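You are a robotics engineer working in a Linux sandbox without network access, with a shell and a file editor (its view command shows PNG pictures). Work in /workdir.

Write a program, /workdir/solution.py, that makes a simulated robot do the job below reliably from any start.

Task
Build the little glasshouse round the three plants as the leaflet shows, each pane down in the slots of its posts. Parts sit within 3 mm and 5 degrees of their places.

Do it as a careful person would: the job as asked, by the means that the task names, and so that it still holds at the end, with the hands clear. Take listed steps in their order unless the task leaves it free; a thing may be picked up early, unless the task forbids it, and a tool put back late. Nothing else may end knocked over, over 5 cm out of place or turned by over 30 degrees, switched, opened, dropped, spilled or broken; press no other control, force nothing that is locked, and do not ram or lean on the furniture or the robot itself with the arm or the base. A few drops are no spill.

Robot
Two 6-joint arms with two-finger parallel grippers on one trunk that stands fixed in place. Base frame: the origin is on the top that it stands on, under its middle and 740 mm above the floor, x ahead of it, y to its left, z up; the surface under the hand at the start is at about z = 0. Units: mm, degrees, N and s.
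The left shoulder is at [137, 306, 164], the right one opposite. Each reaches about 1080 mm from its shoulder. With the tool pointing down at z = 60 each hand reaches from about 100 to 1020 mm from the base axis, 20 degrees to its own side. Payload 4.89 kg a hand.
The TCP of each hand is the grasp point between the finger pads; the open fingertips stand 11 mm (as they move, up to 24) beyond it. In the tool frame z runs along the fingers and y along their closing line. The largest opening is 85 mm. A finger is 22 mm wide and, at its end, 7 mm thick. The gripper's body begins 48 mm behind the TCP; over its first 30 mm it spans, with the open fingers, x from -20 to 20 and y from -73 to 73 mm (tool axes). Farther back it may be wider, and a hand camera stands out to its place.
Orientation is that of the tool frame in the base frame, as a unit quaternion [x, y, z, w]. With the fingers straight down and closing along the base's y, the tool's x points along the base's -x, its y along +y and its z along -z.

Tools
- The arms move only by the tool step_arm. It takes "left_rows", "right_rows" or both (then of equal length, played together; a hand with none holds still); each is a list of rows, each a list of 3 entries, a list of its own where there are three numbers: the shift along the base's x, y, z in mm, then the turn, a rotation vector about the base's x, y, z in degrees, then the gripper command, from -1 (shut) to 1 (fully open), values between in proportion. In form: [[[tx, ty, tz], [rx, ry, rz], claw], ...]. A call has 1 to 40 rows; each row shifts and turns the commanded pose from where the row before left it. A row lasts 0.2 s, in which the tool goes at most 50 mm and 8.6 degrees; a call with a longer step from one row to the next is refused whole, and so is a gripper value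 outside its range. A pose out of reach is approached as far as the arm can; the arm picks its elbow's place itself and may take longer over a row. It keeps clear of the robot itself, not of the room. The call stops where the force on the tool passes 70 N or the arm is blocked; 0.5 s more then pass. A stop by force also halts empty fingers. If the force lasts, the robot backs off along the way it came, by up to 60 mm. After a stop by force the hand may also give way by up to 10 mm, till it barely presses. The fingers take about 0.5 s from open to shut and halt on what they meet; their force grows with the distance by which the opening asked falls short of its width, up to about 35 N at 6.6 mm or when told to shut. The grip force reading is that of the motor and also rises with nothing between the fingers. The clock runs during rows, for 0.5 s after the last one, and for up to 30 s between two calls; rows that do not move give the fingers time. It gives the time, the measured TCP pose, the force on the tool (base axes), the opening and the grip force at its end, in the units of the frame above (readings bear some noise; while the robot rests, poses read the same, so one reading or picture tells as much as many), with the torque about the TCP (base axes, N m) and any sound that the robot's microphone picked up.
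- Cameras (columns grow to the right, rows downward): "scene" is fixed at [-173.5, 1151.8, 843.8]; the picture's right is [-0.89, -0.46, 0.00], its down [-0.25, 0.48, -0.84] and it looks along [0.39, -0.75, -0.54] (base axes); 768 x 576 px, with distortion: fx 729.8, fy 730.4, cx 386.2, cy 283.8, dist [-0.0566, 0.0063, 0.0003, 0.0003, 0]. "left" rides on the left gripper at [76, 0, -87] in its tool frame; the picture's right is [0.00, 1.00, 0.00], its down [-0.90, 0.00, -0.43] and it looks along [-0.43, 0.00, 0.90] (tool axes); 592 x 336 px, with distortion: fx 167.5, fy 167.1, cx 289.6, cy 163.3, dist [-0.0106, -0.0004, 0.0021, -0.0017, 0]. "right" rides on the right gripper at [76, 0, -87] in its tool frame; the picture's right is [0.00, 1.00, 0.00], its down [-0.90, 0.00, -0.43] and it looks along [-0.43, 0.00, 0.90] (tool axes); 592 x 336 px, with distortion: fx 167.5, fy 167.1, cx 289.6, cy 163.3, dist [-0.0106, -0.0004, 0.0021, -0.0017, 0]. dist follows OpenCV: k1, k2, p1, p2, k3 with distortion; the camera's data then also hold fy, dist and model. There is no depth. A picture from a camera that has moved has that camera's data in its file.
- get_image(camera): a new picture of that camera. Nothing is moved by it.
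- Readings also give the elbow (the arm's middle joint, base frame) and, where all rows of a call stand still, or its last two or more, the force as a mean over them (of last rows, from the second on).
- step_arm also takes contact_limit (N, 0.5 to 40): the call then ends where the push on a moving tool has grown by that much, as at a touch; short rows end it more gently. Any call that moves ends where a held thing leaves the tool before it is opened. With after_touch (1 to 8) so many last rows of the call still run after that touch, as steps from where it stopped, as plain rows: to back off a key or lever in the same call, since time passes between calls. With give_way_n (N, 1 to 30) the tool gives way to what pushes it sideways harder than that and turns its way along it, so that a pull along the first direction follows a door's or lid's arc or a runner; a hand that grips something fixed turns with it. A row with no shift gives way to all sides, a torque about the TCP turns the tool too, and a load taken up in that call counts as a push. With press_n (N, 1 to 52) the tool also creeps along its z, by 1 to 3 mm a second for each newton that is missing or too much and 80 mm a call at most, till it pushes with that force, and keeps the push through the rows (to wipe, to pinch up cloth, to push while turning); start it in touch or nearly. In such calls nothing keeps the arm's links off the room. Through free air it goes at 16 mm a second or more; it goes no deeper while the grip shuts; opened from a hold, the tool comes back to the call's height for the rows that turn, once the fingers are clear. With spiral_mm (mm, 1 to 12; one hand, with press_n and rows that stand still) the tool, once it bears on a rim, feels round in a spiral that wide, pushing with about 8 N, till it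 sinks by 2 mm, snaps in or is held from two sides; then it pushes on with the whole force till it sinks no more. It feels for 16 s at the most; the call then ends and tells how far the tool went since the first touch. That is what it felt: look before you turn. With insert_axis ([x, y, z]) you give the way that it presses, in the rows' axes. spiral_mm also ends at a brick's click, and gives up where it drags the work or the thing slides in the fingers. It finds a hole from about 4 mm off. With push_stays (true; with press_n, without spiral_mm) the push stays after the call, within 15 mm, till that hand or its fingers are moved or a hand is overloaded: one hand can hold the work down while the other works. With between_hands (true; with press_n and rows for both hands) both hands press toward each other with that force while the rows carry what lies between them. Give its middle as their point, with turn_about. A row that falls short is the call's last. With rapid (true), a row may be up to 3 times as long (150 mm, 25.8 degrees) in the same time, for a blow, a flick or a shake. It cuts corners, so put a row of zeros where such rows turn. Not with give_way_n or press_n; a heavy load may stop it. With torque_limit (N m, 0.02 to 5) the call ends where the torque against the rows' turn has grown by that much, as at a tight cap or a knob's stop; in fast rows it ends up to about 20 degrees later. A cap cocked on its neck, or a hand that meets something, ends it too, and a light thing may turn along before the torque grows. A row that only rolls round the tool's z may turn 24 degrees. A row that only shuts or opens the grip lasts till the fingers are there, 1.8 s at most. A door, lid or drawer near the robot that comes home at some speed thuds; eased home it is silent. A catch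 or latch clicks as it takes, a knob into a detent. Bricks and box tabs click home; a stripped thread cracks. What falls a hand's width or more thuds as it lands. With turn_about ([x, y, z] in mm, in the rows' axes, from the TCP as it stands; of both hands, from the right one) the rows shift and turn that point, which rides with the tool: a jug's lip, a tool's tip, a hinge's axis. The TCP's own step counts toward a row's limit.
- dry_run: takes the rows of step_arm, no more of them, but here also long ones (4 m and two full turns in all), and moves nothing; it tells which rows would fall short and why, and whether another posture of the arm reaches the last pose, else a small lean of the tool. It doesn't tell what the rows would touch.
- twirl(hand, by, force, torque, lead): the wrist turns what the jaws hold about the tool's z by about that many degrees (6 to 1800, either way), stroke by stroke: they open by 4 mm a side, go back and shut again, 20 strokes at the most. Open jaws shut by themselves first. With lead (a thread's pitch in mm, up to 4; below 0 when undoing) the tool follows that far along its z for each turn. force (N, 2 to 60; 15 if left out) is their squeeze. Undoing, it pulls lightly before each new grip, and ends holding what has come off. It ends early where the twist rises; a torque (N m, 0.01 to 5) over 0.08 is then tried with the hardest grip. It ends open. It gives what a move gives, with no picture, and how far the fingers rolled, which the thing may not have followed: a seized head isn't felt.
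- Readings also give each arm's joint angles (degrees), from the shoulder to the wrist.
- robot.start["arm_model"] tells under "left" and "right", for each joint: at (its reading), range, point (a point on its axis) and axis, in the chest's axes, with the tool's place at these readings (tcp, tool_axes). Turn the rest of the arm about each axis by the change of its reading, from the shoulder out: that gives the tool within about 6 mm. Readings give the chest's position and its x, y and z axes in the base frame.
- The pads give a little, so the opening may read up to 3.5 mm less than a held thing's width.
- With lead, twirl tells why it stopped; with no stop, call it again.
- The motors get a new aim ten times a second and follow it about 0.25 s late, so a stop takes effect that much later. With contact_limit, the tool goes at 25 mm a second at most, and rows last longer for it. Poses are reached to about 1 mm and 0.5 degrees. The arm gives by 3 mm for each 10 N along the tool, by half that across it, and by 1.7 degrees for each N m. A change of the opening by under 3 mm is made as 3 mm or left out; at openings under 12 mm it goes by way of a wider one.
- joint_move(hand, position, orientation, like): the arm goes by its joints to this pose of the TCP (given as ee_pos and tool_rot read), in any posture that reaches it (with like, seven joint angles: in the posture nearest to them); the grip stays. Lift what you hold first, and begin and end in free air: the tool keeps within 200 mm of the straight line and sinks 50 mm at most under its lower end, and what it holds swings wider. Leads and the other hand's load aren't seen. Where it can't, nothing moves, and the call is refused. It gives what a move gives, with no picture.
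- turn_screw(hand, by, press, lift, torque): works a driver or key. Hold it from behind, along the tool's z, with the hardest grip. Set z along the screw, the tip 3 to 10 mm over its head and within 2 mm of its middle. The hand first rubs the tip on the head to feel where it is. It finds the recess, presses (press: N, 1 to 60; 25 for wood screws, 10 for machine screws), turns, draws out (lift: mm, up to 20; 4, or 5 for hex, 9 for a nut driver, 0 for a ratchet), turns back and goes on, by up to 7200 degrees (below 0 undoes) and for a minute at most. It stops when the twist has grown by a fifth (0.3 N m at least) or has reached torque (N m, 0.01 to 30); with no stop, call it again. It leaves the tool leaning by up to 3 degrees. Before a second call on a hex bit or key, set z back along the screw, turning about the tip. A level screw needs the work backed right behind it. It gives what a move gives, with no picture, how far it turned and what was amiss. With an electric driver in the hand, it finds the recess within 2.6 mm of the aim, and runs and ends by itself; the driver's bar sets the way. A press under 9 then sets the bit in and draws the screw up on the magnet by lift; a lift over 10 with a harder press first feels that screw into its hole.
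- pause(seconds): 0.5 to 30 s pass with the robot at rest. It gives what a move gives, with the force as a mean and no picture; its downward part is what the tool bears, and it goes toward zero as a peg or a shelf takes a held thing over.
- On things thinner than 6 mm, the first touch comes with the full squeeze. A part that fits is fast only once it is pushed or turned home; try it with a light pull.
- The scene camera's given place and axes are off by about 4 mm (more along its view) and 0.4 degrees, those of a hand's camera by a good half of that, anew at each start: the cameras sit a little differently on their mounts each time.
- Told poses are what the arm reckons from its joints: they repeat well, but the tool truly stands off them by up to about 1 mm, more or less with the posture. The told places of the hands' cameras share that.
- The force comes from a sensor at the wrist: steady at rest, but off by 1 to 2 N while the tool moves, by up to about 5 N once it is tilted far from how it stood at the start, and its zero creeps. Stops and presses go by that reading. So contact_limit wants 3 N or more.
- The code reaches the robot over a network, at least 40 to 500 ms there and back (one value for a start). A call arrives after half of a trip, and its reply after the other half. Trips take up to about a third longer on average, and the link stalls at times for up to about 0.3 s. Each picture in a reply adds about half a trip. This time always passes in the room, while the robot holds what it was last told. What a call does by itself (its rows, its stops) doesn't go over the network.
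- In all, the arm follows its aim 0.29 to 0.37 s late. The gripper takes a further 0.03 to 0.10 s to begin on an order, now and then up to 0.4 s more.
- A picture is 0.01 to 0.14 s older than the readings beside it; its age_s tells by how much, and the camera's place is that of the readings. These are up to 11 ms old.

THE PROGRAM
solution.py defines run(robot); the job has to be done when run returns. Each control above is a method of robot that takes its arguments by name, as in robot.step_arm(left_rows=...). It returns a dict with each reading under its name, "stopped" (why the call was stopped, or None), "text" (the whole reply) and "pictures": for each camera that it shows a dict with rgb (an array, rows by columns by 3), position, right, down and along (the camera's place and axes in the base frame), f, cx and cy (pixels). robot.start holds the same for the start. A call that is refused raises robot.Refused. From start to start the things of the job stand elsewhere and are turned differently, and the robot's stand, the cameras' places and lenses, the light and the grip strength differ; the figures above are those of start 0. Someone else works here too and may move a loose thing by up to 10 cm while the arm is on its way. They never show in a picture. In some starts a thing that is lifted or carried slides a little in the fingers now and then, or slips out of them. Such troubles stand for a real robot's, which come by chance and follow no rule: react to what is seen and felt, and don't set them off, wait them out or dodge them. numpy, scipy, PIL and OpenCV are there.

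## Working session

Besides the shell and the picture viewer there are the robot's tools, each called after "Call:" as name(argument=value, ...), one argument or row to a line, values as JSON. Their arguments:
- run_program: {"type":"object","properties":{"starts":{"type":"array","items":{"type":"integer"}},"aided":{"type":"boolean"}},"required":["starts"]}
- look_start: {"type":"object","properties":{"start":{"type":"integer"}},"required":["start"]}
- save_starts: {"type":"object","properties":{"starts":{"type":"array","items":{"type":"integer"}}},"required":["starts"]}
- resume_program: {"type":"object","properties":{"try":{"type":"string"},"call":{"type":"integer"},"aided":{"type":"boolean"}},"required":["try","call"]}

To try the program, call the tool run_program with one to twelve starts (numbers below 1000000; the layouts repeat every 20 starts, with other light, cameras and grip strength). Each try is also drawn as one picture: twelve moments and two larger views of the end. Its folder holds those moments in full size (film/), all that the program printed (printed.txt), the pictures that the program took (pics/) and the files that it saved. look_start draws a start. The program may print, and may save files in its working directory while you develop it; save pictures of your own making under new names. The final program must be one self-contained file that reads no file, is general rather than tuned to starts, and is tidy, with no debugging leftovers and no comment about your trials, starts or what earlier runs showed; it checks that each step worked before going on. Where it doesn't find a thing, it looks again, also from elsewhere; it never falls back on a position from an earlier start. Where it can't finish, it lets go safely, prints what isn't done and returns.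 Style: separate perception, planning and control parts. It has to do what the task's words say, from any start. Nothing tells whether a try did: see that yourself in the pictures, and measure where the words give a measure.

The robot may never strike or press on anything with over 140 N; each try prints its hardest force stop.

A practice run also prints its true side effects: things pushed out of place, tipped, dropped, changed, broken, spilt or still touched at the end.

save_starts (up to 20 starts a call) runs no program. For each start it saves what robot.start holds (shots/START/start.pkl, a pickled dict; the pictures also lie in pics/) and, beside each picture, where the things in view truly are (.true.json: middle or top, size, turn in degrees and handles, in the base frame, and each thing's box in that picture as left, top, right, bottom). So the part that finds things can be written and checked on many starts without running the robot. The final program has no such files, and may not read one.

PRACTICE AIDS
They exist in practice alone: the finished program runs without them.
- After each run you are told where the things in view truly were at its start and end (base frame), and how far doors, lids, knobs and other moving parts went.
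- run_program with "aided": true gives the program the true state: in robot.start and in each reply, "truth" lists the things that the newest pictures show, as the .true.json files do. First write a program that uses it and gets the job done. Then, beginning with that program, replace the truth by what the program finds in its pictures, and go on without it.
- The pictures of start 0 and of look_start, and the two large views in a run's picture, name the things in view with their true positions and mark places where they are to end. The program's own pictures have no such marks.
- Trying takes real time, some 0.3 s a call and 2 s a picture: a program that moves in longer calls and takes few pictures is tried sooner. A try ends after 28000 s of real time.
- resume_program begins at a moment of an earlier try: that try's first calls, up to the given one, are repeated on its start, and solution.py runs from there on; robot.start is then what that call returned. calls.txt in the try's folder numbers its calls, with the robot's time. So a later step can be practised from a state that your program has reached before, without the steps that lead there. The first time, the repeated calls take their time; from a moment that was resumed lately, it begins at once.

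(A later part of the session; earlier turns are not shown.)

```bash
cd /workdir && ls src dev tmp && cat mk.sh && wc -l src/* && cat src/a_head.py src/b_shapes.py
```

```text
dev:
e1.py
e2.py
explib.py
hooks.py
p1.py
p2.py
skip.py
stats.py
topple.py

src:
a_head.py
b_shapes.py
c_percept.py
d_plan.py
e_control.py
f_job.py

tmp:
a.png
b.png
cal.pkl
col.py
common.py
e1.py
e20.py
e21.py
e22.py
e23.py
ed.py
g2.py
g3.py
g4.py
geo.py
leaf.py
lg.sh
m.png
m0.png
m1.png
m2.png
m3.png
m4.png
mont.py
o1.txt
o2.txt
ov.py
par.sh
pv.py
slips.py
solution_v1.py
t1.py
t10.py
t11.py
t12.py
t13.py
t14.py
t15.py
t16.py
t17.py
t18.py
t19.py
t2.py
t20.py
t21.py
t22.py
t23.py
t24.py
t3.py
t4.py
t5.py
t6.py
t7.py
t8.py
t9.py
v.py
#!/bin/bash
cd /workdir
if [ "$1" = final ]; then cat src/[a-z]_*.py > solution.py; else cat src/[a-z]_*.py dev/hooks.py $2 > solution.py; fi
python -c "import solution" && wc -l solution.py
  134 src/a_head.py
  118 src/b_shapes.py
  300 src/c_percept.py
  328 src/d_plan.py
  121 src/e_control.py
  377 src/f_job.py
 1378 total
"""Builds the little glasshouse round its three plants.

The steps are those of the leaflet: pots, corner posts, long panes, short panes, eaves frame and
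roof. Each part is found with a hand camera, measured again in the fingers, lowered into its
place by touch, and looked at once more before the next one is fetched.

Units are mm, degrees and N. A pose is a 4 x 4 matrix. A part's own frame has its origin under
its middle, with x along its length and z up. The hand's frame has its origin at the TCP, with
z up the wrist and y along the closing line, so that the camera rides on its -x side.
"""

import itertools
import math
from collections import Counter
from dataclasses import dataclass

import cv2
import numpy as np
from scipy.optimize import least_squares
from scipy.spatial import cKDTree
from scipy.spatial.transform import Rotation

# ======================================================================================
# Geometry
# ======================================================================================


def pose(x=0.0, y=0.0, z=0.0, yaw=0.0):
    return motion([x, y, z, 0, 0, yaw])


def motion(step):
    """The pose for a shift and a rotation vector, given as six numbers."""
    matrix = np.eye(4)
    matrix[:3, :3] = Rotation.from_rotvec(np.radians(step[3:])).as_matrix()
    matrix[:3, 3] = step[:3]
    return matrix


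def turn_about(point, x=0.0, y=0.0):
    return pose(*point) @ motion([0, 0, 0, x, y, 0]) @ np.linalg.inv(pose(*point))


def difference(first, second):
    """The six numbers that lead from the first pose to the second, in the first one's axes."""
    step = np.linalg.inv(first) @ second
    return np.r_[step[:3, 3], np.degrees(Rotation.from_matrix(step[:3, :3]).as_rotvec())]


def apply(matrix, points):
    return np.asarray(points, float) @ matrix[:3, :3].T + matrix[:3, 3]


def yaw_of(matrix):
    return math.degrees(math.atan2(matrix[1, 0], matrix[0, 0]))


def tilt_of(matrix):
    return math.degrees(math.acos(min(1.0, matrix[2, 2])))


def at_height(matrix, z):
    return pose(z=z - matrix[2, 3]) @ matrix


def distance(first, second):
    """The level distance between two poses."""
    return float(np.linalg.norm(first[:2, 3] - second[:2, 3]))


def least_distance(points, others):
    return float(cKDTree(others).query(points)[0].min())


def track(poses, spacing=30.0):
    """Closely spaced poses along the straight lines that join the given ones."""
    dense = [poses[0]]
    for start, goal in zip(poses, poses[1:]):
        step = difference(start, goal)
        count = max(1, math.ceil(np.linalg.norm(step[:3]) / spacing))
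        dense += [start @ motion(step * (k + 1) / count) for k in range(count)]
    return dense


def wrap(angle, period=360.0):
    return (angle + period / 2) % period - period / 2


def ramp(value, zero, one):
    return np.clip((value - zero) / (one - zero), 0.0, 1.0)


def line(start, end, spacing=4.0):
    """Samples along an edge: each row holds a point and the edge's direction."""
    start, end = np.array(start, float), np.array(end, float)
    length = np.linalg.norm(end - start)
    count = max(2, round(length / spacing))
    points = start + np.outer((np.arange(count) + 1) / (count + 1), end - start)
    return np.hstack([points, np.tile((end - start) / length, (count, 1))])


def outline(corners, z, spacing=4.0):
    pairs = zip(corners, corners[1:] + corners[:1])
    return np.vstack([line((*a, z), (*b, z), spacing) for a, b in pairs])


def mirrored(quarter):
    """The corners of a doubly symmetric polygon, from those in its first quadrant."""
    half = quarter + [(-x, y) for x, y in reversed(quarter)]
    return half + [(-x, -y) for x, y in half]


def rectangle(half_x, half_y, z, spacing=4.0):
    return outline(mirrored([(half_x, half_y)]), z, spacing)


def circle(radius, z, count=32):
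    angle = np.arange(count) * 2 * np.pi / count
    cos, sin, zero = np.cos(angle), np.sin(angle), np.zeros(count)
    return np.stack([radius * cos, radius * sin, zero + z, -sin, cos, zero], axis=1)


def area(half_x, half_y, z, spacing=8.0):
    """Points that cover a level rectangle."""
    xs, ys = (np.linspace(-h, h, 1 + round(2 * h / spacing)) for h in (half_x, half_y))
    return np.array([(x, y, z) for x in xs for y in ys])


def repeated(samples, offsets):
    """Copies of points or edge samples at several level offsets."""
    padding = samples.shape[1] - 2
    return np.vstack([samples + np.pad(np.array(o, float), (0, padding)) for o in offsets])


# ======================================================================================
# What the things look like
# ======================================================================================


@dataclass(eq=False)
class Shape:
    """The look of a thing, in its own frame."""

    edges: np.ndarray  # samples of the edges that show from above
    patches: list  # (colour or "edge", weight, samples); a negative weight speaks against it
    period: float  # it looks the same after this turn; 0 if it is round
    foot: float = 0.0  # the height of its foot before the build
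    edge_weight: float = 1.0  # how much the edges count beside the patches
    ink: tuple = None  # how the colour changes into the thing; its outlines run anticlockwise
    depth: float = 0.0  # how far that colour reaches down its sides


GREEN_INK = (-1.3, 2.0, -0.7)
SOCKETS = [(-85, -55), (85, -55), (85, 55), (-85, 55)]
WELLS = [(-52, 0), (0, 0), (52, 0)]
NAMEPLATE = line((-30, -75, 12), (30, -75, 12))[:, :3]

PLINTH = Shape(
    edges=rectangle(105, 75, 24),
    patches=[("slate", 1.0, area(95, 65, 24, 12)), ("slate", -1.0, rectangle(122, 92, 24, 12))],
    period=180,
)

LEAFLET_LEAN = 0.505  # how far its face leans back for each mm of height
LEAFLET = Shape(
    edges=np.vstack([line((0, -210, 0), (0, 210, 0), 10)]),
    patches=[("pale", 0.5, repeated(area(0, 200, z), [(12 + LEAFLET_LEAN * z, 0)])) for z in (0, 60)]
    + [("pale", -0.5, repeated(area(0, 200, 0), [(-14, 0)]))]
    + [("pale", -0.5, repeated(area(10, 5, 0), [(16, -226), (16, 226)]))],
    period=360,
    edge_weight=0.5,
)


def pot_shape(own, ink):
    """A pot is told from the others by the colour of its wall, the white one by its plant."""
    wall, plant = np.vstack([circle(17, 12), circle(19, 28)]), area(8, 8, 52, 4)
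    marks = [("maroon", 0.8, plant), ("yellow", 2.5, wall), ("blue", 3.0, wall)]
    patches = [(colour, weight * (1 if colour == own else -1), at) for colour, weight, at in marks]
    return Shape(circle(20, 45), patches + [("dark", 0.5, circle(17, 45))], period=0, ink=ink)


def lying_pot_shape(own):
    """A pot on its side, with its plant towards +x."""
    sides = [line((-21, s * 16.5, 19), (19, s * 21.5, 19), 2) for s in (-1, 1)]
    beside = repeated(area(12, 0, 19, 4), [(-4, -27), (-4, 27)])
    behind, plant = (repeated(area(2, 8, 19, 4), [(x, 0)]) for x in (-33, 29))
    patches = [
        (own, 1.5, repeated(area(16, 12, 19, 4), [(-2, 0)])),
        (own, -1.5, np.vstack([beside, behind, plant])),
        ("wood", -0.6, plant),
        ("wood", 0.3, behind),
    ]
    return Shape(np.vstack([*sides, line((-22, -12, 16), (-22, 12, 16))]), patches, period=360)


POST_TOP = mirrored([(4.4, 3.2), (9.4, 3.2), (9.4, 9.4), (3.2, 9.4), (3.2, 4.4)])
POST_CORNERS = repeated(area(1, 1, 126, 2), [(0, 0)] + mirrored([(6.3, 6.3)]))
POST = Shape(
    edges=outline(POST_TOP, 126, 2),
    patches=[("metal", 0.5, POST_CORNERS), ("metal", -0.5, rectangle(16, 16, 126))],
    period=90,
    foot=7,
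)
LYING_POST = Shape(
    edges=rectangle(63, 9.7, 20),
    patches=[("metal", 0.6, area(58, 6, 20, 6)), ("metal", -0.6, rectangle(72, 20, 20))],
    period=180,
    edge_weight=0.4,
)
POST_FOOT = Shape(line((-10, 8, 0), (-10, -8, 0), 0.5), [], period=360, ink=(0.6, 0.6, 0.6))


def pane_shape(half_length):
    ends = [line((s * half_length, -s, 99), (s * half_length, s, 99), 0.25) for s in (-1, 1)]
    rail = np.vstack([rectangle(half_length, 2, 99), *ends])
    beyond = repeated(area(6, 0, 99, 2), [(-half_length - 12, 0), (half_length + 12, 0)])
    patches = [
        ("green", 1.0, area(half_length - 2, 0, 99, 3)),
        ("green", -0.7, repeated(area(half_length, 0, 99), [(0, -8), (0, 8)])),
        ("green", -1.2, beyond),
        ("edge", 0.6, rectangle(half_length + 1, 3, 16)),  # its slot in the rack
    ]
    return Shape(rail, patches, period=180, foot=6, edge_weight=0.5, ink=GREEN_INK, depth=5.5)


FRAME_OUTSIDE = [(91, 40.5), (99.5, 40.5), (99.5, 69.5), (70.5, 69.5), (70.5, 61)]
FRAME_INSIDE = [(79, 40.5), (70.5, 40.5), (70.5, 49)]
FRAME = Shape(
    edges=np.vstack([outline(mirrored(FRAME_OUTSIDE), 16), outline(mirrored(FRAME_INSIDE)[::-1], 16)]),
    patches=[
        ("green", 0.6, rectangle(85, 55, 16)),
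        ("green", 0.4, repeated(area(8, 8, 16), SOCKETS)),
        ("green", -1.0, area(60, 32, 16)),
    ],
    period=180,
    edge_weight=0.5,
    ink=GREEN_INK,
)

RIDGE = np.vstack([line((s * 36, y, 58.5), (s * 90, y, 58.5)) for s in (-1, 1) for y in (-3, 3)])
ROOF = Shape(
    edges=np.vstack([rectangle(94.7, 64.7, 12.7), RIDGE, rectangle(24.5, 6.6, 78, 3)]),
    patches=[("yellow", 1.0, area(20, 3, 78, 4)), ("green", 1.0, rectangle(92, 62, 12.7))],
    period=180,
)

POST_TOPS = repeated(outline(POST_TOP, 132, 2), SOCKETS)
PLINTH_WITH_POSTS = Shape(np.vstack([PLINTH.edges, POST_TOPS]), [], period=180)
PLINTH_WITH_FRAME = Shape(np.vstack([PLINTH.edges, FRAME.edges + (0, 0, 124, 0, 0, 0)]), [], period=180)
```

```bash
cd /workdir && cat src/d_plan.py
```

```text
# ======================================================================================
# Planning
# ======================================================================================

CRUISE_HEIGHT = 265  # of the TCP; whatever it holds then passes over everything else
TURNING_ZONE = ((280, -230), (480, 300))  # here a held part can swing clear of the robot
WRIST_RANGE = 163  # how far the hand may turn from the arm's heading
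SPARE_ZONE = ((270, 520), (-200, 400))  # here both arms reach, so a part may be put aside
LEAN = 40  # of a hand that takes a lying part in order to stand it up
LEAST_ROOM, SOME_ROOM = -6, 10  # round a hand that grips, and round a part that is put aside
WIDE_OPEN = 85
PADS = (0, 0, -18)  # where the fingertips bear on what they hold


@dataclass(eq=False)
class Part:
    """A kind of part, and how it is handled."""

    name: str
    shape: Shape
    top: np.ndarray  # points on its upper surface
    least_score: float  # that a search must give it from close by
    grips: list  # poses of the hand in the part's frame
    opening: float  # of the fingers, to reach round it and to let it go
    width: float  # what the opening reads while it is held
    entry: float  # how deep it goes into its seat
    play: tuple  # how far it may shift and turn in the fingers, as far as the camera can tell
    closing: float = 0.0  # the opening that is asked for to hold it
    push: float = 8.0  # N
    covers: bool = False  # whether it hides the plinth from a camera above it
    stand: np.ndarray = None  # points on the stand that it comes in
    lying: "Lying" = None  # the same part on its side

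    @property
    def slack(self):
        """Up to this height above its seat it is surely in it, and not on its rim."""
        return min(0.55 * self.entry, 32)


@dataclass(eq=False)
class Lying(Part):
    """A part that has fallen on its side, with its upper end towards +x."""

    upright: np.ndarray = None  # the frame that it has when it stands
    handle: float = 0.0  # the x at which a leaning hand takes it


def from_above(*xs):
    return [pose(x, 0, 25, yaw) for x in xs for yaw in (0, 180)]


def pot(name, colour, mark, ink):
    handling = dict(opening=62, width=43, entry=18, play=(0, 0.5, 0, 0, 0, 0), closing=39, push=7)
    top, upright = repeated(area(30, 20, 42), [(8, 0)]), motion([-22, 0, 16, 0, 82, 0])
    shape = lying_pot_shape(colour)
    lying = Lying(name, shape, top, 1.9, from_above(10), upright=upright, handle=16, **handling)
    return Part(name, pot_shape(mark, ink), area(20, 20, 65), 1.1, [pose(z=42)], lying=lying, **handling)


def post(name):
    handling = dict(opening=40, width=20, entry=18, play=(0, 0.7, 5, 0, 0, 0.5), stand=area(25, 25, 22))
    top, upright = area(63, 10, 20), motion([-63, 0, 10, 0, 90, 0])
    grips = from_above(0, -35, 35)
    lying = Lying(name, LYING_POST, top, 0.65, grips, upright=upright, handle=45, **handling)
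    return Part(name, POST, area(10, 10, 126), 0.7, [pose(z=101)], lying=lying, **handling)


def pane(name, half_length):
    handling = dict(opening=14, width=4, entry=108, play=(0, 1, 0, 0, 0, 1), push=5)
    shape, top = pane_shape(half_length), area(half_length, 2, 99)
    return Part(name, shape, top, 0.5, [pose(z=90)], stand=area(90, 25, 22), **handling)


POTS = [
    pot("white pot", "pale", "maroon", ink=(-0.5, -0.5, -0.5)),
    pot("yellow pot", "yellow", "yellow", ink=(-0.7, -0.4, 0.9)),
    pot("blue pot", "blue", "blue", ink=(1.0, 0.0, -1.2)),
]
CORNER_POST = post("corner post")
LONG_WALL = pane("long pane", 79)
SHORT_WALL = pane("short pane", 49)
EAVES_FRAME = Part(
    name="eaves frame",
    shape=FRAME,
    top=area(99, 69, 16),
    least_score=0.7,
    grips=[pose(y=55, z=25.5), pose(y=-55, z=25.5)],
    opening=36,
    width=12,
    entry=8,
    play=(1, 1, 5, 2, 5, 1),
    covers=True,
)
GABLED_ROOF = Part(
    name="roof",
    shape=ROOF,
    top=np.vstack([area(95, 65, 35), area(95, 30, 60), area(25, 7, 78)]),
    least_score=0.9,
    grips=[pose(z=84)],
    opening=40,
    width=14,
    entry=7,
    play=(1, 1, 5, 2, 2, 1),
    covers=True,
)
PLINTH_TOP = area(105, 75, 24)
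LEAFLET_FACE = np.vstack([area(0, 210, z) + (LEAFLET_LEAN * z, 0, 0) for z in range(0, 270, 15)])


@dataclass(eq=False)
class Step:
    """One step of the leaflet."""

    part: Part
    place: np.ndarray  # in the plinth's frame
    guide: Shape  # what shows where that place is, once the earlier steps are done


STEPS = [
    *[Step(part, pose(*well, 6), PLINTH) for part, well in zip(POTS, WELLS)],
    *[Step(CORNER_POST, pose(*socket, 6), PLINTH) for socket in SOCKETS],
    *[Step(LONG_WALL, pose(0, y, 24), PLINTH_WITH_POSTS) for y in (-55, 55)],
    *[Step(SHORT_WALL, pose(x, 0, 24, 90), PLINTH_WITH_POSTS) for x in (-85, 85)],
    Step(EAVES_FRAME, pose(z=124), PLINTH_WITH_POSTS),
    Step(GABLED_ROOF, pose(z=133), PLINTH_WITH_FRAME),
]


@dataclass(eq=False)
class Item:
    """A part where it was last seen."""

    part: Part
    pose: np.ndarray
    lies: bool = False

    @property
    def form(self):
        return self.part.lying if self.lies else self.part

    def top(self):
        return apply(self.pose, self.form.top)


class Reach:
    """What the geometry of one arm allows."""

    WRIST_OFFSET, WRIST_BACK, WRIST_ABOVE = 133.3, 100, 242
    SHOULDER_HEIGHT, SHOULDER_OFFSET, SHOULDER_RADIUS = 164, 138, 85
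    UPPER_ARM, FOREARM, STRETCHED = 425, 392, 805

    def __init__(self, side):
        self.side, self.base = side, np.array([60.0, 420.0 * side])
        self.wall = RIGHT_FOOT_EDGE  # the y of an elbow that is about to touch the wall

    def heading(self, where):
        """The hand's yaw at this spot when the wrist is in the middle of its range."""
        x, y = where[:2, 3] - self.base
        offset = math.asin(min(1.0, self.WRIST_OFFSET / math.hypot(x, y)))
        return math.degrees(math.atan2(y, x) + self.side * offset)

    def wrist_turn(self, hand):
        return wrap(yaw_of(hand) - self.heading(hand))

    def wrist_joints(self, hand):
        """Where the three joints of the wrist stand, also for a hand that leans."""
        wrist = hand @ pose(z=self.WRIST_ABOVE)
        left = pose(yaw=self.heading(wrist))[:3, 1]
        back = np.cross(hand[:3, 2], left)
        steps = [self.WRIST_BACK * back / np.linalg.norm(back), self.side * self.WRIST_OFFSET * left]
        return np.cumsum([wrist[:3, 3], *steps], axis=0)

    def _wrist_ahead(self, hand):
        """How far the wrist stands ahead of the shoulder, for an upright hand."""
        radius = np.linalg.norm(hand[:2, 3] - self.base)
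        return math.sqrt(max(0.0, radius**2 - self.WRIST_OFFSET**2)) - self.WRIST_BACK

    def elbow_y(self, hand):
        ahead, rise = self._wrist_ahead(hand), hand[2, 3] + self.WRIST_ABOVE - self.SHOULDER_HEIGHT
        span = math.hypot(ahead, rise)
        cosine = (self.UPPER_ARM**2 + span**2 - self.FOREARM**2) / (2 * self.UPPER_ARM * span)
        out = self.UPPER_ARM * math.cos(math.atan2(rise, ahead) + math.acos(min(1.0, cosine)))
        return self.base[1] + out * math.sin(math.radians(self.heading(hand)))

    def spares_wall(self, poses):
        return all(self.elbow_y(hand) > self.wall + 25 for hand in track(poses))

    def spares_shoulder(self, poses, load):
        """Whether points that ride with the hand keep clear of the arm's own shoulder."""
        for hand in track(poses):
            base = pose(*self.base, 0, self.heading(hand))
            shoulder = apply(base, (0, -self.side * self.SHOULDER_OFFSET, 0))
            if np.hypot(*(apply(hand, load) - shoulder).T[:2]).min() < self.SHOULDER_RADIUS:
                return False
        return True

    def cruise(self, hand):
        """The upright hand at cruise height, or as high as the arm gets at this spot."""
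        rise = math.sqrt(max(0.0, self.STRETCHED**2 - self._wrist_ahead(hand) ** 2))
        height = min(CRUISE_HEIGHT, self.SHOULDER_HEIGHT + rise - self.WRIST_ABOVE)
        return pose(*hand[:2, 3], height, yaw_of(hand))

    def route(self, start, goal):
        """Poses that lead up from the start, across, and to cruise height above the goal."""
        turn = self.wrist_turn(goal) - self.wrist_turn(start)
        if distance(start, goal) < 130 and abs(turn) < 25:
            return [self.cruise(start), self.cruise(goal)]
        (leaving, first), (arriving, last) = self._way_out(start), self._way_out(goal)
        count = max(1, math.ceil(abs(last[2] - first[2]) / 60))
        turning = [pose(x, y, CRUISE_HEIGHT, yaw) for x, y, yaw in np.linspace(first, last, count + 1)]
        return leaving + turning + arriving[::-1]

    def _way_out(self, hand):
        """Poses on the way to the turning zone, and the x, y and unwrapped yaw on arrival."""
        spot = np.clip(hand[:2, 3], *TURNING_ZONE)
        heading = self.heading(pose(*spot))
        yaw = self.heading(hand) + self.wrist_turn(hand)
        first = np.r_[hand[:2, 3], yaw]
        last = np.r_[spot, np.clip(yaw, heading - WRIST_RANGE, heading + WRIST_RANGE)]
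        x, y, yaw = first + (last - first) * 50 / max(50.0, distance(hand, pose(*spot)))
        return [self.cruise(hand), self.cruise(pose(x, y, 0, yaw))], last


def clearance(hand, opening, obstacles):
    """The least distance between obstacle points and a hand that comes straight down."""
    boxes = [  # middle in x, half sizes in x and y, lower end
        (0, 11, opening / 2 + 14, -24),  # fingers
        (0, 20, opening / 2 + 31, 18),  # knuckles
        (0, 40, opening / 5 + 55, 45),  # body
        (-72, 33, 30, 65),  # camera
    ]
    x, y, z = apply(np.linalg.inv(hand), obstacles).T
    return min(
        np.max([np.abs(x - middle) - half_x, np.abs(y) - half_y, low - z], axis=0).min()
        for middle, half_x, half_y, low in boxes
    )


def low_route(route, obstacles):
    """The route for a hand with a pot, brought as far down as the things below it allow."""
    rings = [(50, -42), (80, 18), (130, 45)]  # out to each radius, the lower end of pot or hand
    hands = track([at_height(hand, 0) for hand in route])
    spots = np.array([hand[:2, 3] for hand in hands])
    away = np.linalg.norm(spots[:, None] - obstacles[:, :2], axis=2)
    least = np.full(len(spots), PLINTH_TOP[0, 2] - rings[0][1])
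    for radius, low in rings:
        least = np.maximum(least, np.where(away < radius, obstacles[:, 2] - low, 0).max(axis=1))
    apart = np.linalg.norm(spots[:, None] - spots, axis=2)
    heights = 20 + (least - 1.5 * np.maximum(apart - 30, 0)).max(axis=1)
    return [at_height(hand, min(z, CRUISE_HEIGHT)) for hand, z in zip(hands, heights)]


def equivalents(where, period):
    """The poses in which a part looks the same."""
    return [where @ pose(yaw=yaw) for yaw in np.arange(0, 360, period or 10)]


def ranked_poses(reach, options, grip, opening, obstacles):
    """The best few poses of a part for the hand's room and its wrist, as (merit, pose)."""
    ranked = []
    for option in options:
        turn = abs(reach.wrist_turn(option @ grip))
        room = clearance(option @ grip, opening, obstacles)
        if turn < WRIST_RANGE and room > LEAST_ROOM:
            ranked.append((min(room, 40) + 5 * min(room - 5, 0) - 0.03 * turn, option))
    return sorted(ranked, key=lambda entry: -entry[0])[:4]


def transfers(reach, item, place, round_item, round_place):
    """Ways to take an item to a place, best first, as (its pose, grip, its pose in place)."""
    form, ways = item.form, []
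    period = 360 if item.lies else form.shape.period
    for grip in form.grips:
        pairs = itertools.product(
            ranked_poses(reach, equivalents(item.pose, period), grip, form.opening, round_item),
            ranked_poses(reach, equivalents(place, period or 180), grip, form.opening, round_place),
        )
        ways += [(a + b, source, grip, target) for (a, source), (b, target) in pairs]
    return [way[1:] for way in sorted(ways, key=lambda way: -way[0])]


def righting(item):
    """For a lying item: the hand that takes it, its frame in that hand, and where it will stand."""
    hand = item.pose @ motion([item.form.handle, 0, 26, 0, LEAN, 0]) @ pose(yaw=180)
    in_hand = np.linalg.inv(hand) @ item.pose @ item.form.upright
    return hand, in_hand, pose(*hand[:2, 3], 0, yaw_of(item.pose))


def room_round(reach, item, obstacles):
    """How much room there is round an item and, if it lies, round an arm that stands it up."""
    rooms = [least_distance(item.top()[:, :2], obstacles[:, :2])]
    if item.lies and rooms[0] > SOME_ROOM:
        taking, in_hand, standing = righting(item)
        solid = np.vstack([obstacles - (0, 0, depth) for depth in (0, 40, 80)])
        for hand in (taking, standing @ np.linalg.inv(in_hand)):
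            joints = reach.wrist_joints(hand)
            rooms.append(clearance(hand, item.form.opening, solid))
            rooms.append(min(least_distance(obstacles, joints), joints[:, 2].min()) - 70)
            rooms.append(WRIST_RANGE - 20 - abs(reach.wrist_turn(hand)))
    return min(rooms)


def spare_spots(reach, item, obstacles):
    """The few poses on the table at which an item has most room, the best first."""
    ranked = []
    for x, y in itertools.product(*(range(low, high + 1, 25) for low, high in SPARE_ZONE)):
        for turn in (-90, 90, -45, 45) if item.lies else (0,):
            spot = pose(x, y, 0, reach.heading(pose(x, y)) + turn)
            ranked.append((room_round(reach, Item(item.part, spot, item.lies), obstacles), spot))
    ranked.sort(key=lambda entry: -entry[0])
    return [spot for room, spot in ranked[:4] if room > SOME_ROOM]


def survey_poses(again):
    """Hand poses whose pictures together cover the work area; other ones for a second round."""
    spots = [(520, 330, 0), (330, 330, 15), (320, 60, 15), (300, -210, 15), (500, -210, 0), (520, 60, 0)]
    shift = (-25, -50, -30) if again else (0, 0, 0)
    return [motion(np.r_[np.add((x, y, 330), shift), 0, pitch, 0]) for x, y, pitch in spots]


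def calibration_poses(reach, plinth):
    """For each side of the plinth, poses that look across it; the first shows its face too."""
    sides = [plinth @ pose(z=175, yaw=yaw) for yaw in (0, 90, 180, 270)]
    offsets = [(30,), (-110, -80, 30)] * 2
    ordered = sorted(zip(sides, offsets), key=lambda entry: reach.wrist_turn(entry[0]))
    return [[side @ pose(x=x) for x in options] for side, options in ordered]
```

```bash
cd /workdir && cat src/e_control.py src/f_job.py
```

```text
# ======================================================================================
# Control
# ======================================================================================

TOOL_TO_HAND = np.diag([-1.0, 1.0, -1.0])
PARKING_WAY = [(480, 60, 400, 0), (380, 70, 600, -30), (200, 150, 680, -40), (55, 135, 690, -65)]


class Setback(Exception):
    """Something did not go as planned; the step may be tried again."""


class Arm:
    """One arm with its gripper and camera."""

    def __init__(self, robot, name):
        self.robot, self.name, self.reading = robot, name, robot.start
        self.reach = Reach(side=1 if name == "left" else -1)
        self.camera = Camera()
        self.opening = WIDE_OPEN
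        self.bumps = 0

    @property
    def pose(self):
        matrix = pose(*self.reading[f"{self.name}_ee_pos"])
        tool = Rotation.from_quat(self.reading[f"{self.name}_tool_rot"])
        matrix[:3, :3] = tool.as_matrix() @ TOOL_TO_HAND
        return matrix

    @property
    def gap(self):
        return self.reading[f"{self.name}_finger_gap"]

    def look(self):
        picture = self.robot.get_image(camera=self.name)["pictures"][self.name]
        return View(self.camera, picture, self.pose, self.gap)

    def _row(self, step=(0,) * 6):
        claw = min(1.0, self.opening / 42.6 - 1)
        return [[float(v) for v in step[:3]], [float(v) for v in step[3:]], claw]

    def _rows(self, poses, stride=40, turn=8):
        rows = []
        for start, goal in zip([self.pose, *poses], poses):
            shift = goal[:3, 3] - start[:3, 3]
            spin = Rotation.from_matrix(goal[:3, :3] @ start[:3, :3].T).as_rotvec(degrees=True)
            count = math.ceil(max(np.linalg.norm(shift) / stride, np.linalg.norm(spin) / turn))
            track = np.round(np.linspace(0, np.r_[shift, spin], count + 1), 1)
            rows += [self._row(step) for step in np.diff(track, axis=0) if step.any()]
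        return rows

    def _play(self, rows, **options):
        """Plays rows; returns why they were stopped, or None."""
        for first in range(0, len(rows), 40):
            batch = {f"{self.name}_rows": rows[first : first + 40]}
            self.reading = self.robot.step_arm(**batch, **options)
            if self.reading["stopped"]:
                return self.reading["stopped"]
        return None

    def can_follow(self, poses):
        if not self.reach.spares_wall([self.pose, *poses]):
            return False
        rows = self._rows(poses, stride=200, turn=65)
        reply = self.robot.dry_run(**{f"{self.name}_rows": rows[:40] or [self._row()]})
        return not any("short" in key for key in reply)

    def move(self, *poses, stride=40):
        """Goes through free air."""
        if not self.reach.spares_wall([self.pose, *poses]):
            raise Setback(f"the {self.name} elbow would come too near the wall")
        stopped = self._play(self._rows(poses, stride) + [self._row()])
        if stopped and "left the tool" in stopped:
            raise Setback("a part has slipped out of the fingers")
        if stopped:
            self.bumps += 1
            raise Setback(f"the {self.name} arm was {stopped}")
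        if np.linalg.norm(difference(self.pose, poses[-1])[:3]) > 10:
            raise Setback(f"the {self.name} arm fell short of its goal")

    def travel(self, goal):
        """Goes by way of cruise height to above the goal."""
        self.move(*self.reach.route(self.pose, goal))

    def align(self, goal):
        """Takes out the last fraction of a millimetre."""
        for _ in range(4):
            error = np.abs(difference(self.pose, goal))
            if (error < (0.35, 0.35, 0.8, 0.2, 0.2, 0.2)).all():
                return
            self._play(self._rows([goal]) or [self._row()])

    def lower(self, height, force, stride=2):
        """Goes straight down to a height; returns whether a touch stopped it before."""
        rows = self._rows([at_height(self.pose, height)], stride)
        return self._play(rows, contact_limit=force) is not None

    def press(self, force, **options):
        self._play([self._row()] * 5, press_n=force, **options)

    def set_opening(self, opening):
        if opening != self.opening:
            self.opening = opening
            self._play([self._row()])

    def holds(self, part):
        return abs(self.gap - part.width) < 2.2

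    def _parking_way(self):
        side = self.reach.side
        return [pose(x, side * y, z, side * yaw) for x, y, z, yaw in PARKING_WAY]

    def park(self):
        """Folds the arm up high and turns its shoulder away from the table."""
        way = self._parking_way()
        self.move(*self.reach.route(self.pose, way[0])[:-2], *way)

    def unpark(self):
        self.move(*self._parking_way()[::-1])


# ======================================================================================
# The job
# ======================================================================================

TRIES_PER_STEP = 12
HOVER = 22  # how far a part's foot is held above the mouth of its seat before it is lowered
PROBES = [(0, 0), (0, 0), (1.2, 0), (-1.2, 0), (0, 1.2), (0, -1.2), (2.4, 0), (-2.4, 0), (0, 2.4), (0, -2.4)]


@dataclass(eq=False)
class Load:
    """A part in the fingers."""

    part: Part
    in_hand: np.ndarray  # its pose in the hand's frame
    source: np.ndarray  # where it was taken from

    def hand_for(self, where):
        return where @ np.linalg.inv(self.in_hand)

    def hand_above(self, where):
        return pose(z=self.part.entry + HOVER) @ self.hand_for(where)


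class Builder:
    """Works through the steps with one arm, while the other one waits out of the way."""

    def __init__(self, robot):
        self.arm, self.spare = Arm(robot, "left"), Arm(robot, "right")
        self.steps = list(STEPS)  # still to do
        self.done = []
        self.plinth = None
        self.leaflet = None
        self.loose = []
        self.load = None
        self.surveys = 0
        self.plinth_in_doubt = False

    def build(self):
        self.retry(self.clear_the_way)
        self.retry(self.survey)
        while self.steps:
            self.retry(self.do_step)

    def retry(self, action):
        for _ in range(TRIES_PER_STEP):
            try:
                return action()
            except Setback as setback:
                print(f"Setback: {setback}.")
                self.free_the_hand()
                if self.arm.bumps > 1:
                    raise Setback("something is in the arm's way") from setback
        raise Setback("there were too many setbacks")

    def do_step(self):
        step = self.steps[0]
        if self.plinth_in_doubt:
            self.overlook(step.guide)
        item, grip, place = self.choose_transfer(step)
        self.pick_up(item, grip)
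        self.put_in_place(step, place)
        self.let_go()
        self.inspect(step)
        self.done.append(self.steps.pop(0))

    # ---- arms ----

    def clear_the_way(self):
        for arm in (self.arm, self.spare):
            arm.move(at_height(arm.pose, 340))
        self.arm.move(survey_poses(again=False)[0])
        self.spare.park()

    def change_arms(self):
        self.arm.park()
        self.arm, self.spare = self.spare, self.arm
        self.arm.unpark()
        if not self.arm.camera.calibrated:
            self.calibrate([])
        self.overlook(self.steps[0].guide)

    # ---- finding things ----

    def survey(self):
        """Looks over the whole work area and notes where everything stands."""
        if self.arm.name != "left":
            self.change_arms()
        self.arm.set_opening(WIDE_OPEN)
        poses = survey_poses(again=self.surveys % 2)
        self.surveys += 1
        if self.arm.pose[2, 3] < 300:
            self.arm.travel(poses[0])
        views = []
        for hand in poses:
            self.arm.move(hand)
            views.append(self.arm.look())
        self.leaflet = search(LEAFLET, views, WORK_AREA, 5, yaws=range(-30, 31, 2))[0][1]
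        if not self.arm.camera.calibrated:
            score, self.plinth = search(PLINTH, views, WORK_AREA, 5)[0]
            if score < 1.3:
                raise Setback("the plinth is not in sight")
            self.calibrate(views)
        self.note_loose_parts(views)

    def calibrate(self, survey_views):
        """Measures the plinth and the camera's mount together, from four sides."""
        arm, views = self.arm, []
        leaflet = apply(self.leaflet, LEAFLET_FACE)
        for options in calibration_poses(arm.reach, self.plinth):
            for hand in options:
                way = [*arm.reach.route(arm.pose, hand), hand]
                free = clearance(hand, WIDE_OPEN, leaflet) > 15
                if free and abs(arm.reach.wrist_turn(hand)) < WRIST_RANGE and arm.can_follow(way):
                    arm.move(*way)
                    views.append(arm.look())
                    break
        if len(views) < 2:
            raise Setback("the plinth cannot be looked at from two sides")
        _, guess = search(PLINTH, views, around(self.plinth, 120), 2, yaws=self.plinth_yaws())[0]
        plinth, mount, agree = fit_with_mount(PLINTH, views, guess)
        if agree < 0.6:
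            raise Setback("the plinth's edges do not show clearly")
        arm.camera.mount = mount
        if survey_views:
            plinth = nameplate_side(views + survey_views, plinth)
            if plinth is None:
                raise Setback("the plinth's nameplate is not in sight")
        self.plinth, arm.camera.calibrated = plinth, True

    def plinth_yaws(self):
        return yaw_of(self.plinth) + np.arange(-60, 61, 1.5)

    def note_loose_parts(self, views):
        self.loose = []
        needed = Counter(step.part for step in self.steps)
        for part in sorted(needed, key=lambda part: -len(part.top)):
            count, found = needed[part], search(part.shape, views, WORK_AREA, 2)
            for score, where in found:
                if count and score > 0.6 * part.least_score and not self.is_taken(where):
                    self.loose.append(Item(part, where))
                    count -= 1

    def is_taken(self, where, but=None):
        """Whether another known thing stands at this spot."""
        tops = [item.top() for item in self.loose if item is not but]
        points = np.vstack([apply(self.plinth, PLINTH_TOP), *tops])
        return np.linalg.norm(points[:, :2] - where[:2, 3], axis=1).min() < 12

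    def sight(self, item):
        """Looks for an item at and round its last place; returns how far it was off."""
        part, view = item.part, self.arm.look()
        found = search(part.shape, [view], around(item.pose, 130), 1.5, foot=item.pose[2, 3])
        here = [w for score, w in found if score > 0.6 * part.least_score and distance(w, item.pose) < 12]
        here += [w for score, w in found if score > part.least_score and not self.is_taken(w, but=item)]
        if not here:
            self.loose.remove(item)
            raise Setback(f"the {part.name} is not where it was")
        spread = SHIFT_AND_TURN if part.shape.period else (5, 5, 0, 0, 0, 0)
        where, _, _ = fit(part.shape, [view], min(here, key=lambda w: distance(w, item.pose)), spread)
        turn = wrap(yaw_of(where) - yaw_of(item.pose), part.shape.period) if part.shape.period else 0
        moved = distance(where, item.pose) + abs(turn)
        item.pose = pose(*where[:3, 3], yaw_of(item.pose) + turn)
        return moved

    def find_plinth(self, view, guide):
        """Measures the plinth again; returns whether it showed."""
        found = search(PLINTH, [view], around(self.plinth, 120), 4, yaws=self.plinth_yaws())
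        guesses = [self.plinth] + [where for score, where in found[:1] if score > 1.4]
        where, agree = best_fit(guide, view, guesses, (2, 2, 0, 0, 0, 1))
        if agree > 0.4:
            self.plinth = where
        return agree > 0.4

    def views_from_above(self, height):
        """Looks down on the plinth, from a new place each time that a view is asked for."""
        arm = self.arm
        yaws = (yaw_of(arm.pose), arm.reach.heading(self.plinth))
        for offset, yaw in itertools.product((40, 0, -40), yaws):
            hand = pose(*self.plinth[:2, 3], height, yaw) @ pose(x=offset)
            way = [*arm.reach.route(arm.pose, hand), hand]
            if abs(arm.reach.wrist_turn(hand)) < WRIST_RANGE and arm.can_follow(way):
                arm.move(*way)
                arm.set_opening(WIDE_OPEN)
                yield arm.look()

    def overlook(self, guide):
        self.plinth_in_doubt = False
        if not any(self.find_plinth(view, guide) for view in self.views_from_above(220)):
            raise Setback("the plinth does not show from above")

    # ---- fetching ----

    def obstacles(self, but=None):
        placed = [Item(step.part, self.plinth @ step.place) for step in self.done]
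        tops = [item.top() for item in placed + self.loose if item is not but]
        return np.vstack([apply(self.leaflet, LEAFLET_FACE), *tops])

    def choose_transfer(self, step):
        """An item for this step, the grip on it and its place, within reach of the working arm."""
        if not any(item.part is step.part for item in self.loose):
            self.survey()
        item = next((item for item in self.loose if item.part is step.part), None)
        if item is None:
            raise Setback(f"no {step.part.name} is in sight")
        for change in (False, True):
            if change:
                self.change_arms()
            arm, others = self.arm, self.obstacles(but=item)
            everything = np.vstack([others, apply(self.plinth, PLINTH_TOP)])
            place = self.plinth @ step.place
            for source, grip, target in transfers(arm.reach, item, place, everything, others):
                pick, put = source @ grip, target @ grip
                carry = arm.reach.route(pick, put)
                clear = arm.reach.spares_shoulder(carry, apply(np.linalg.inv(grip), step.part.top))
                if clear and arm.can_follow([*arm.reach.route(arm.pose, pick), pick, *carry, put]):
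                    item.pose = source
                    return item, grip, np.linalg.inv(self.plinth) @ target
        raise Setback(f"neither arm reaches the {step.part.name}")

    def pick_up(self, item, grip):
        arm, part = self.arm, item.part
        arm.travel(item.pose @ grip)
        arm.set_opening(WIDE_OPEN)
        if self.sight(item) > 20:
            raise Setback(f"the {part.name} has been moved")
        arm.set_opening(part.opening)
        arm.move(pose(z=60) @ item.pose @ grip)
        if self.sight(item) > 7:
            raise Setback(f"the {part.name} has been moved")
        hand = item.pose @ grip
        arm.align(pose(z=60) @ hand)
        if arm.lower(hand[2, 3], force=6, stride=5):
            raise Setback(f"the fingers met something on their way to the {part.name}")
        arm.align(hand)
        arm.set_opening(part.closing)
        if not arm.holds(part):
            arm.set_opening(part.opening)
            raise Setback(f"the fingers did not close on the {part.name}")

        self.load = Load(part, np.linalg.inv(grip), item.pose)
        if part is not CORNER_POST:
            self.measure_load(arm.look(), (1.5, 1, 0, 0, 0, 1))
        self.loose.remove(item)
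        arm.move(pose(z=25) @ arm.pose, stride=10)

    def check_grip(self):
        if not self.arm.holds(self.load.part):
            raise Setback(f"the {self.load.part.name} has slipped out")

    def measure_load(self, view, spread):
        """Finds how the part sits in the fingers; it may have slid down or swung round."""
        self.check_grip()
        hand, load = self.arm.pose, self.load
        drops = (0, -4, -8, -12) if spread[2] else (0,)
        swings = range(-20, 21, 5) if spread[4] > 2 else (0,)
        slides = [turn_about(PADS, y=swing) @ pose(z=z) for z in drops for swing in swings]
        guesses = [hand @ slide @ load.in_hand for slide in slides]
        is_post = load.part is CORNER_POST
        where, agree = best_fit(load.part.shape, view, guesses, spread, masked=not is_post)
        if is_post:
            where, _ = best_fit(POST_FOOT, view, [where], (1.5, 0, 0, 0, 0, 0))
        if agree > 0.3:
            in_hand = np.linalg.inv(hand) @ where
            if tilt_of(in_hand) > 4:
                raise Setback(f"the {load.part.name} has swung round in the fingers")
            load.in_hand = in_hand

    # ---- placing ----

    def carry_to(self, where):
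        """Takes the load to above a place; the plants are carried low."""
        arm = self.arm
        route = arm.reach.route(arm.pose, self.load.hand_for(where))
        if self.load.part in POTS:
            low = low_route(route, self.obstacles())
            route = low if arm.can_follow(low) else route
        arm.move(*route, stride=30)

    def put_in_place(self, step, place):
        """Carries the load to its place and feels for its seat, with a fresh look for each try."""
        arm, load, part = self.arm, self.load, self.load.part
        self.carry_to(self.plinth @ place)
        self.plinth_in_doubt = True
        if part.covers:
            self.measure_load(arm.look(), part.play)
        for probe in PROBES:
            arm.move(load.hand_above(self.plinth @ place), stride=15)
            view = arm.look()
            self.measure_load(view, part.play)
            if not part.covers and part not in POTS:
                self.find_plinth(view, step.guide)
            if self.set_down(self.plinth @ place @ pose(*probe)):
                self.plinth_in_doubt = False
                return
        raise Setback(f"the {part.name} does not go into its seat")

    def set_down(self, where):
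        """Lowers the load by touch; returns whether it went all the way into its seat."""
        arm, load, part = self.arm, self.load, self.load.part
        arm.move(load.hand_above(where), stride=15)
        arm.align(load.hand_above(where))
        seat = load.hand_for(where)[2, 3]
        height = self.touch_down(seat)
        if 2.5 < height < 0.7 * part.entry:
            arm.press(2 * part.push)
            height = self.touch_down(seat)
        if height < part.slack:
            return True
        arm.move(at_height(arm.pose, load.hand_above(where)[2, 3]), stride=10)
        return False

    def touch_down(self, seat):
        """Goes down till the load touches; returns how far the hand is above the given height."""
        touched = self.arm.lower(seat - 8, self.load.part.push)
        self.check_grip()
        if not touched:
            raise Setback(f"the {self.load.part.name} met nothing at its place")
        return self.arm.pose[2, 3] - seat

    def let_go(self):
        part, self.load = self.load.part, None
        self.arm.set_opening(part.opening)
        self.arm.move(pose(z=50) @ self.arm.pose, stride=20)

    def inspect(self, step):
        """Checks from above that the part sits in its place; if not, it counts as loose again."""
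        part = step.part
        height = max(180, apply(step.place, part.top)[:, 2].max() + 85)
        looks = (self.judge(step, view) for view in self.views_from_above(height))
        sits, where = next(looks, (False, self.plinth @ step.place))
        if sits or [sits for sits, _ in itertools.islice(looks, 2)] == [True, True]:
            return
        self.loose.append(Item(part, pose(*where[:3, 3], yaw_of(where))))
        raise Setback(f"the {part.name} does not sit in its place")

    def judge(self, step, view):
        """Whether a view shows the step's part in its place, and the pose that it shows."""
        part = step.part
        if not part.covers:
            self.find_plinth(view, step.guide)
        place = self.plinth @ step.place
        tilt = 2 if part.covers else 0
        spread = (2, 2, 0, 0, 0, 0) if part in POTS else (2, 2, 5, tilt, tilt, 2)
        guesses = [place @ pose(z=z) for z in ((0, 6, 12, 18) if spread[2] else (0,))]
        where, agree = best_fit(part.shape, view, guesses, spread)
        if agree < 0.25:
            return False, place
        raised = (apply(where, part.top) - apply(place, part.top))[:, 2].max()
        return distance(where, place) < 3.5 and raised < min(part.slack, 10), where

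    def free_the_hand(self):
        """After a setback, puts a part that is still held back where it came from."""
        if self.load is None:
            return
        arm, load = self.arm, self.load
        if arm.holds(load.part):
            try:
                self.carry_to(load.source)
                probes = PROBES if load.part.shape.foot else PROBES[:1]
                any(self.set_down(load.source @ pose(*probe)) for probe in probes)
            except Setback:
                pass
            arm.lower(25, force=5)
        self.loose.append(Item(load.part, load.source))
        self.let_go()


def run(robot):
    builder = Builder(robot)
    try:
        builder.build()
    except (Setback, robot.Refused) as reason:
        print(f"Stopped, because {reason}.")
        print("Not done: " + ", ".join(step.part.name for step in builder.steps) + ".")
    else:
        print("The glasshouse is built.")
```

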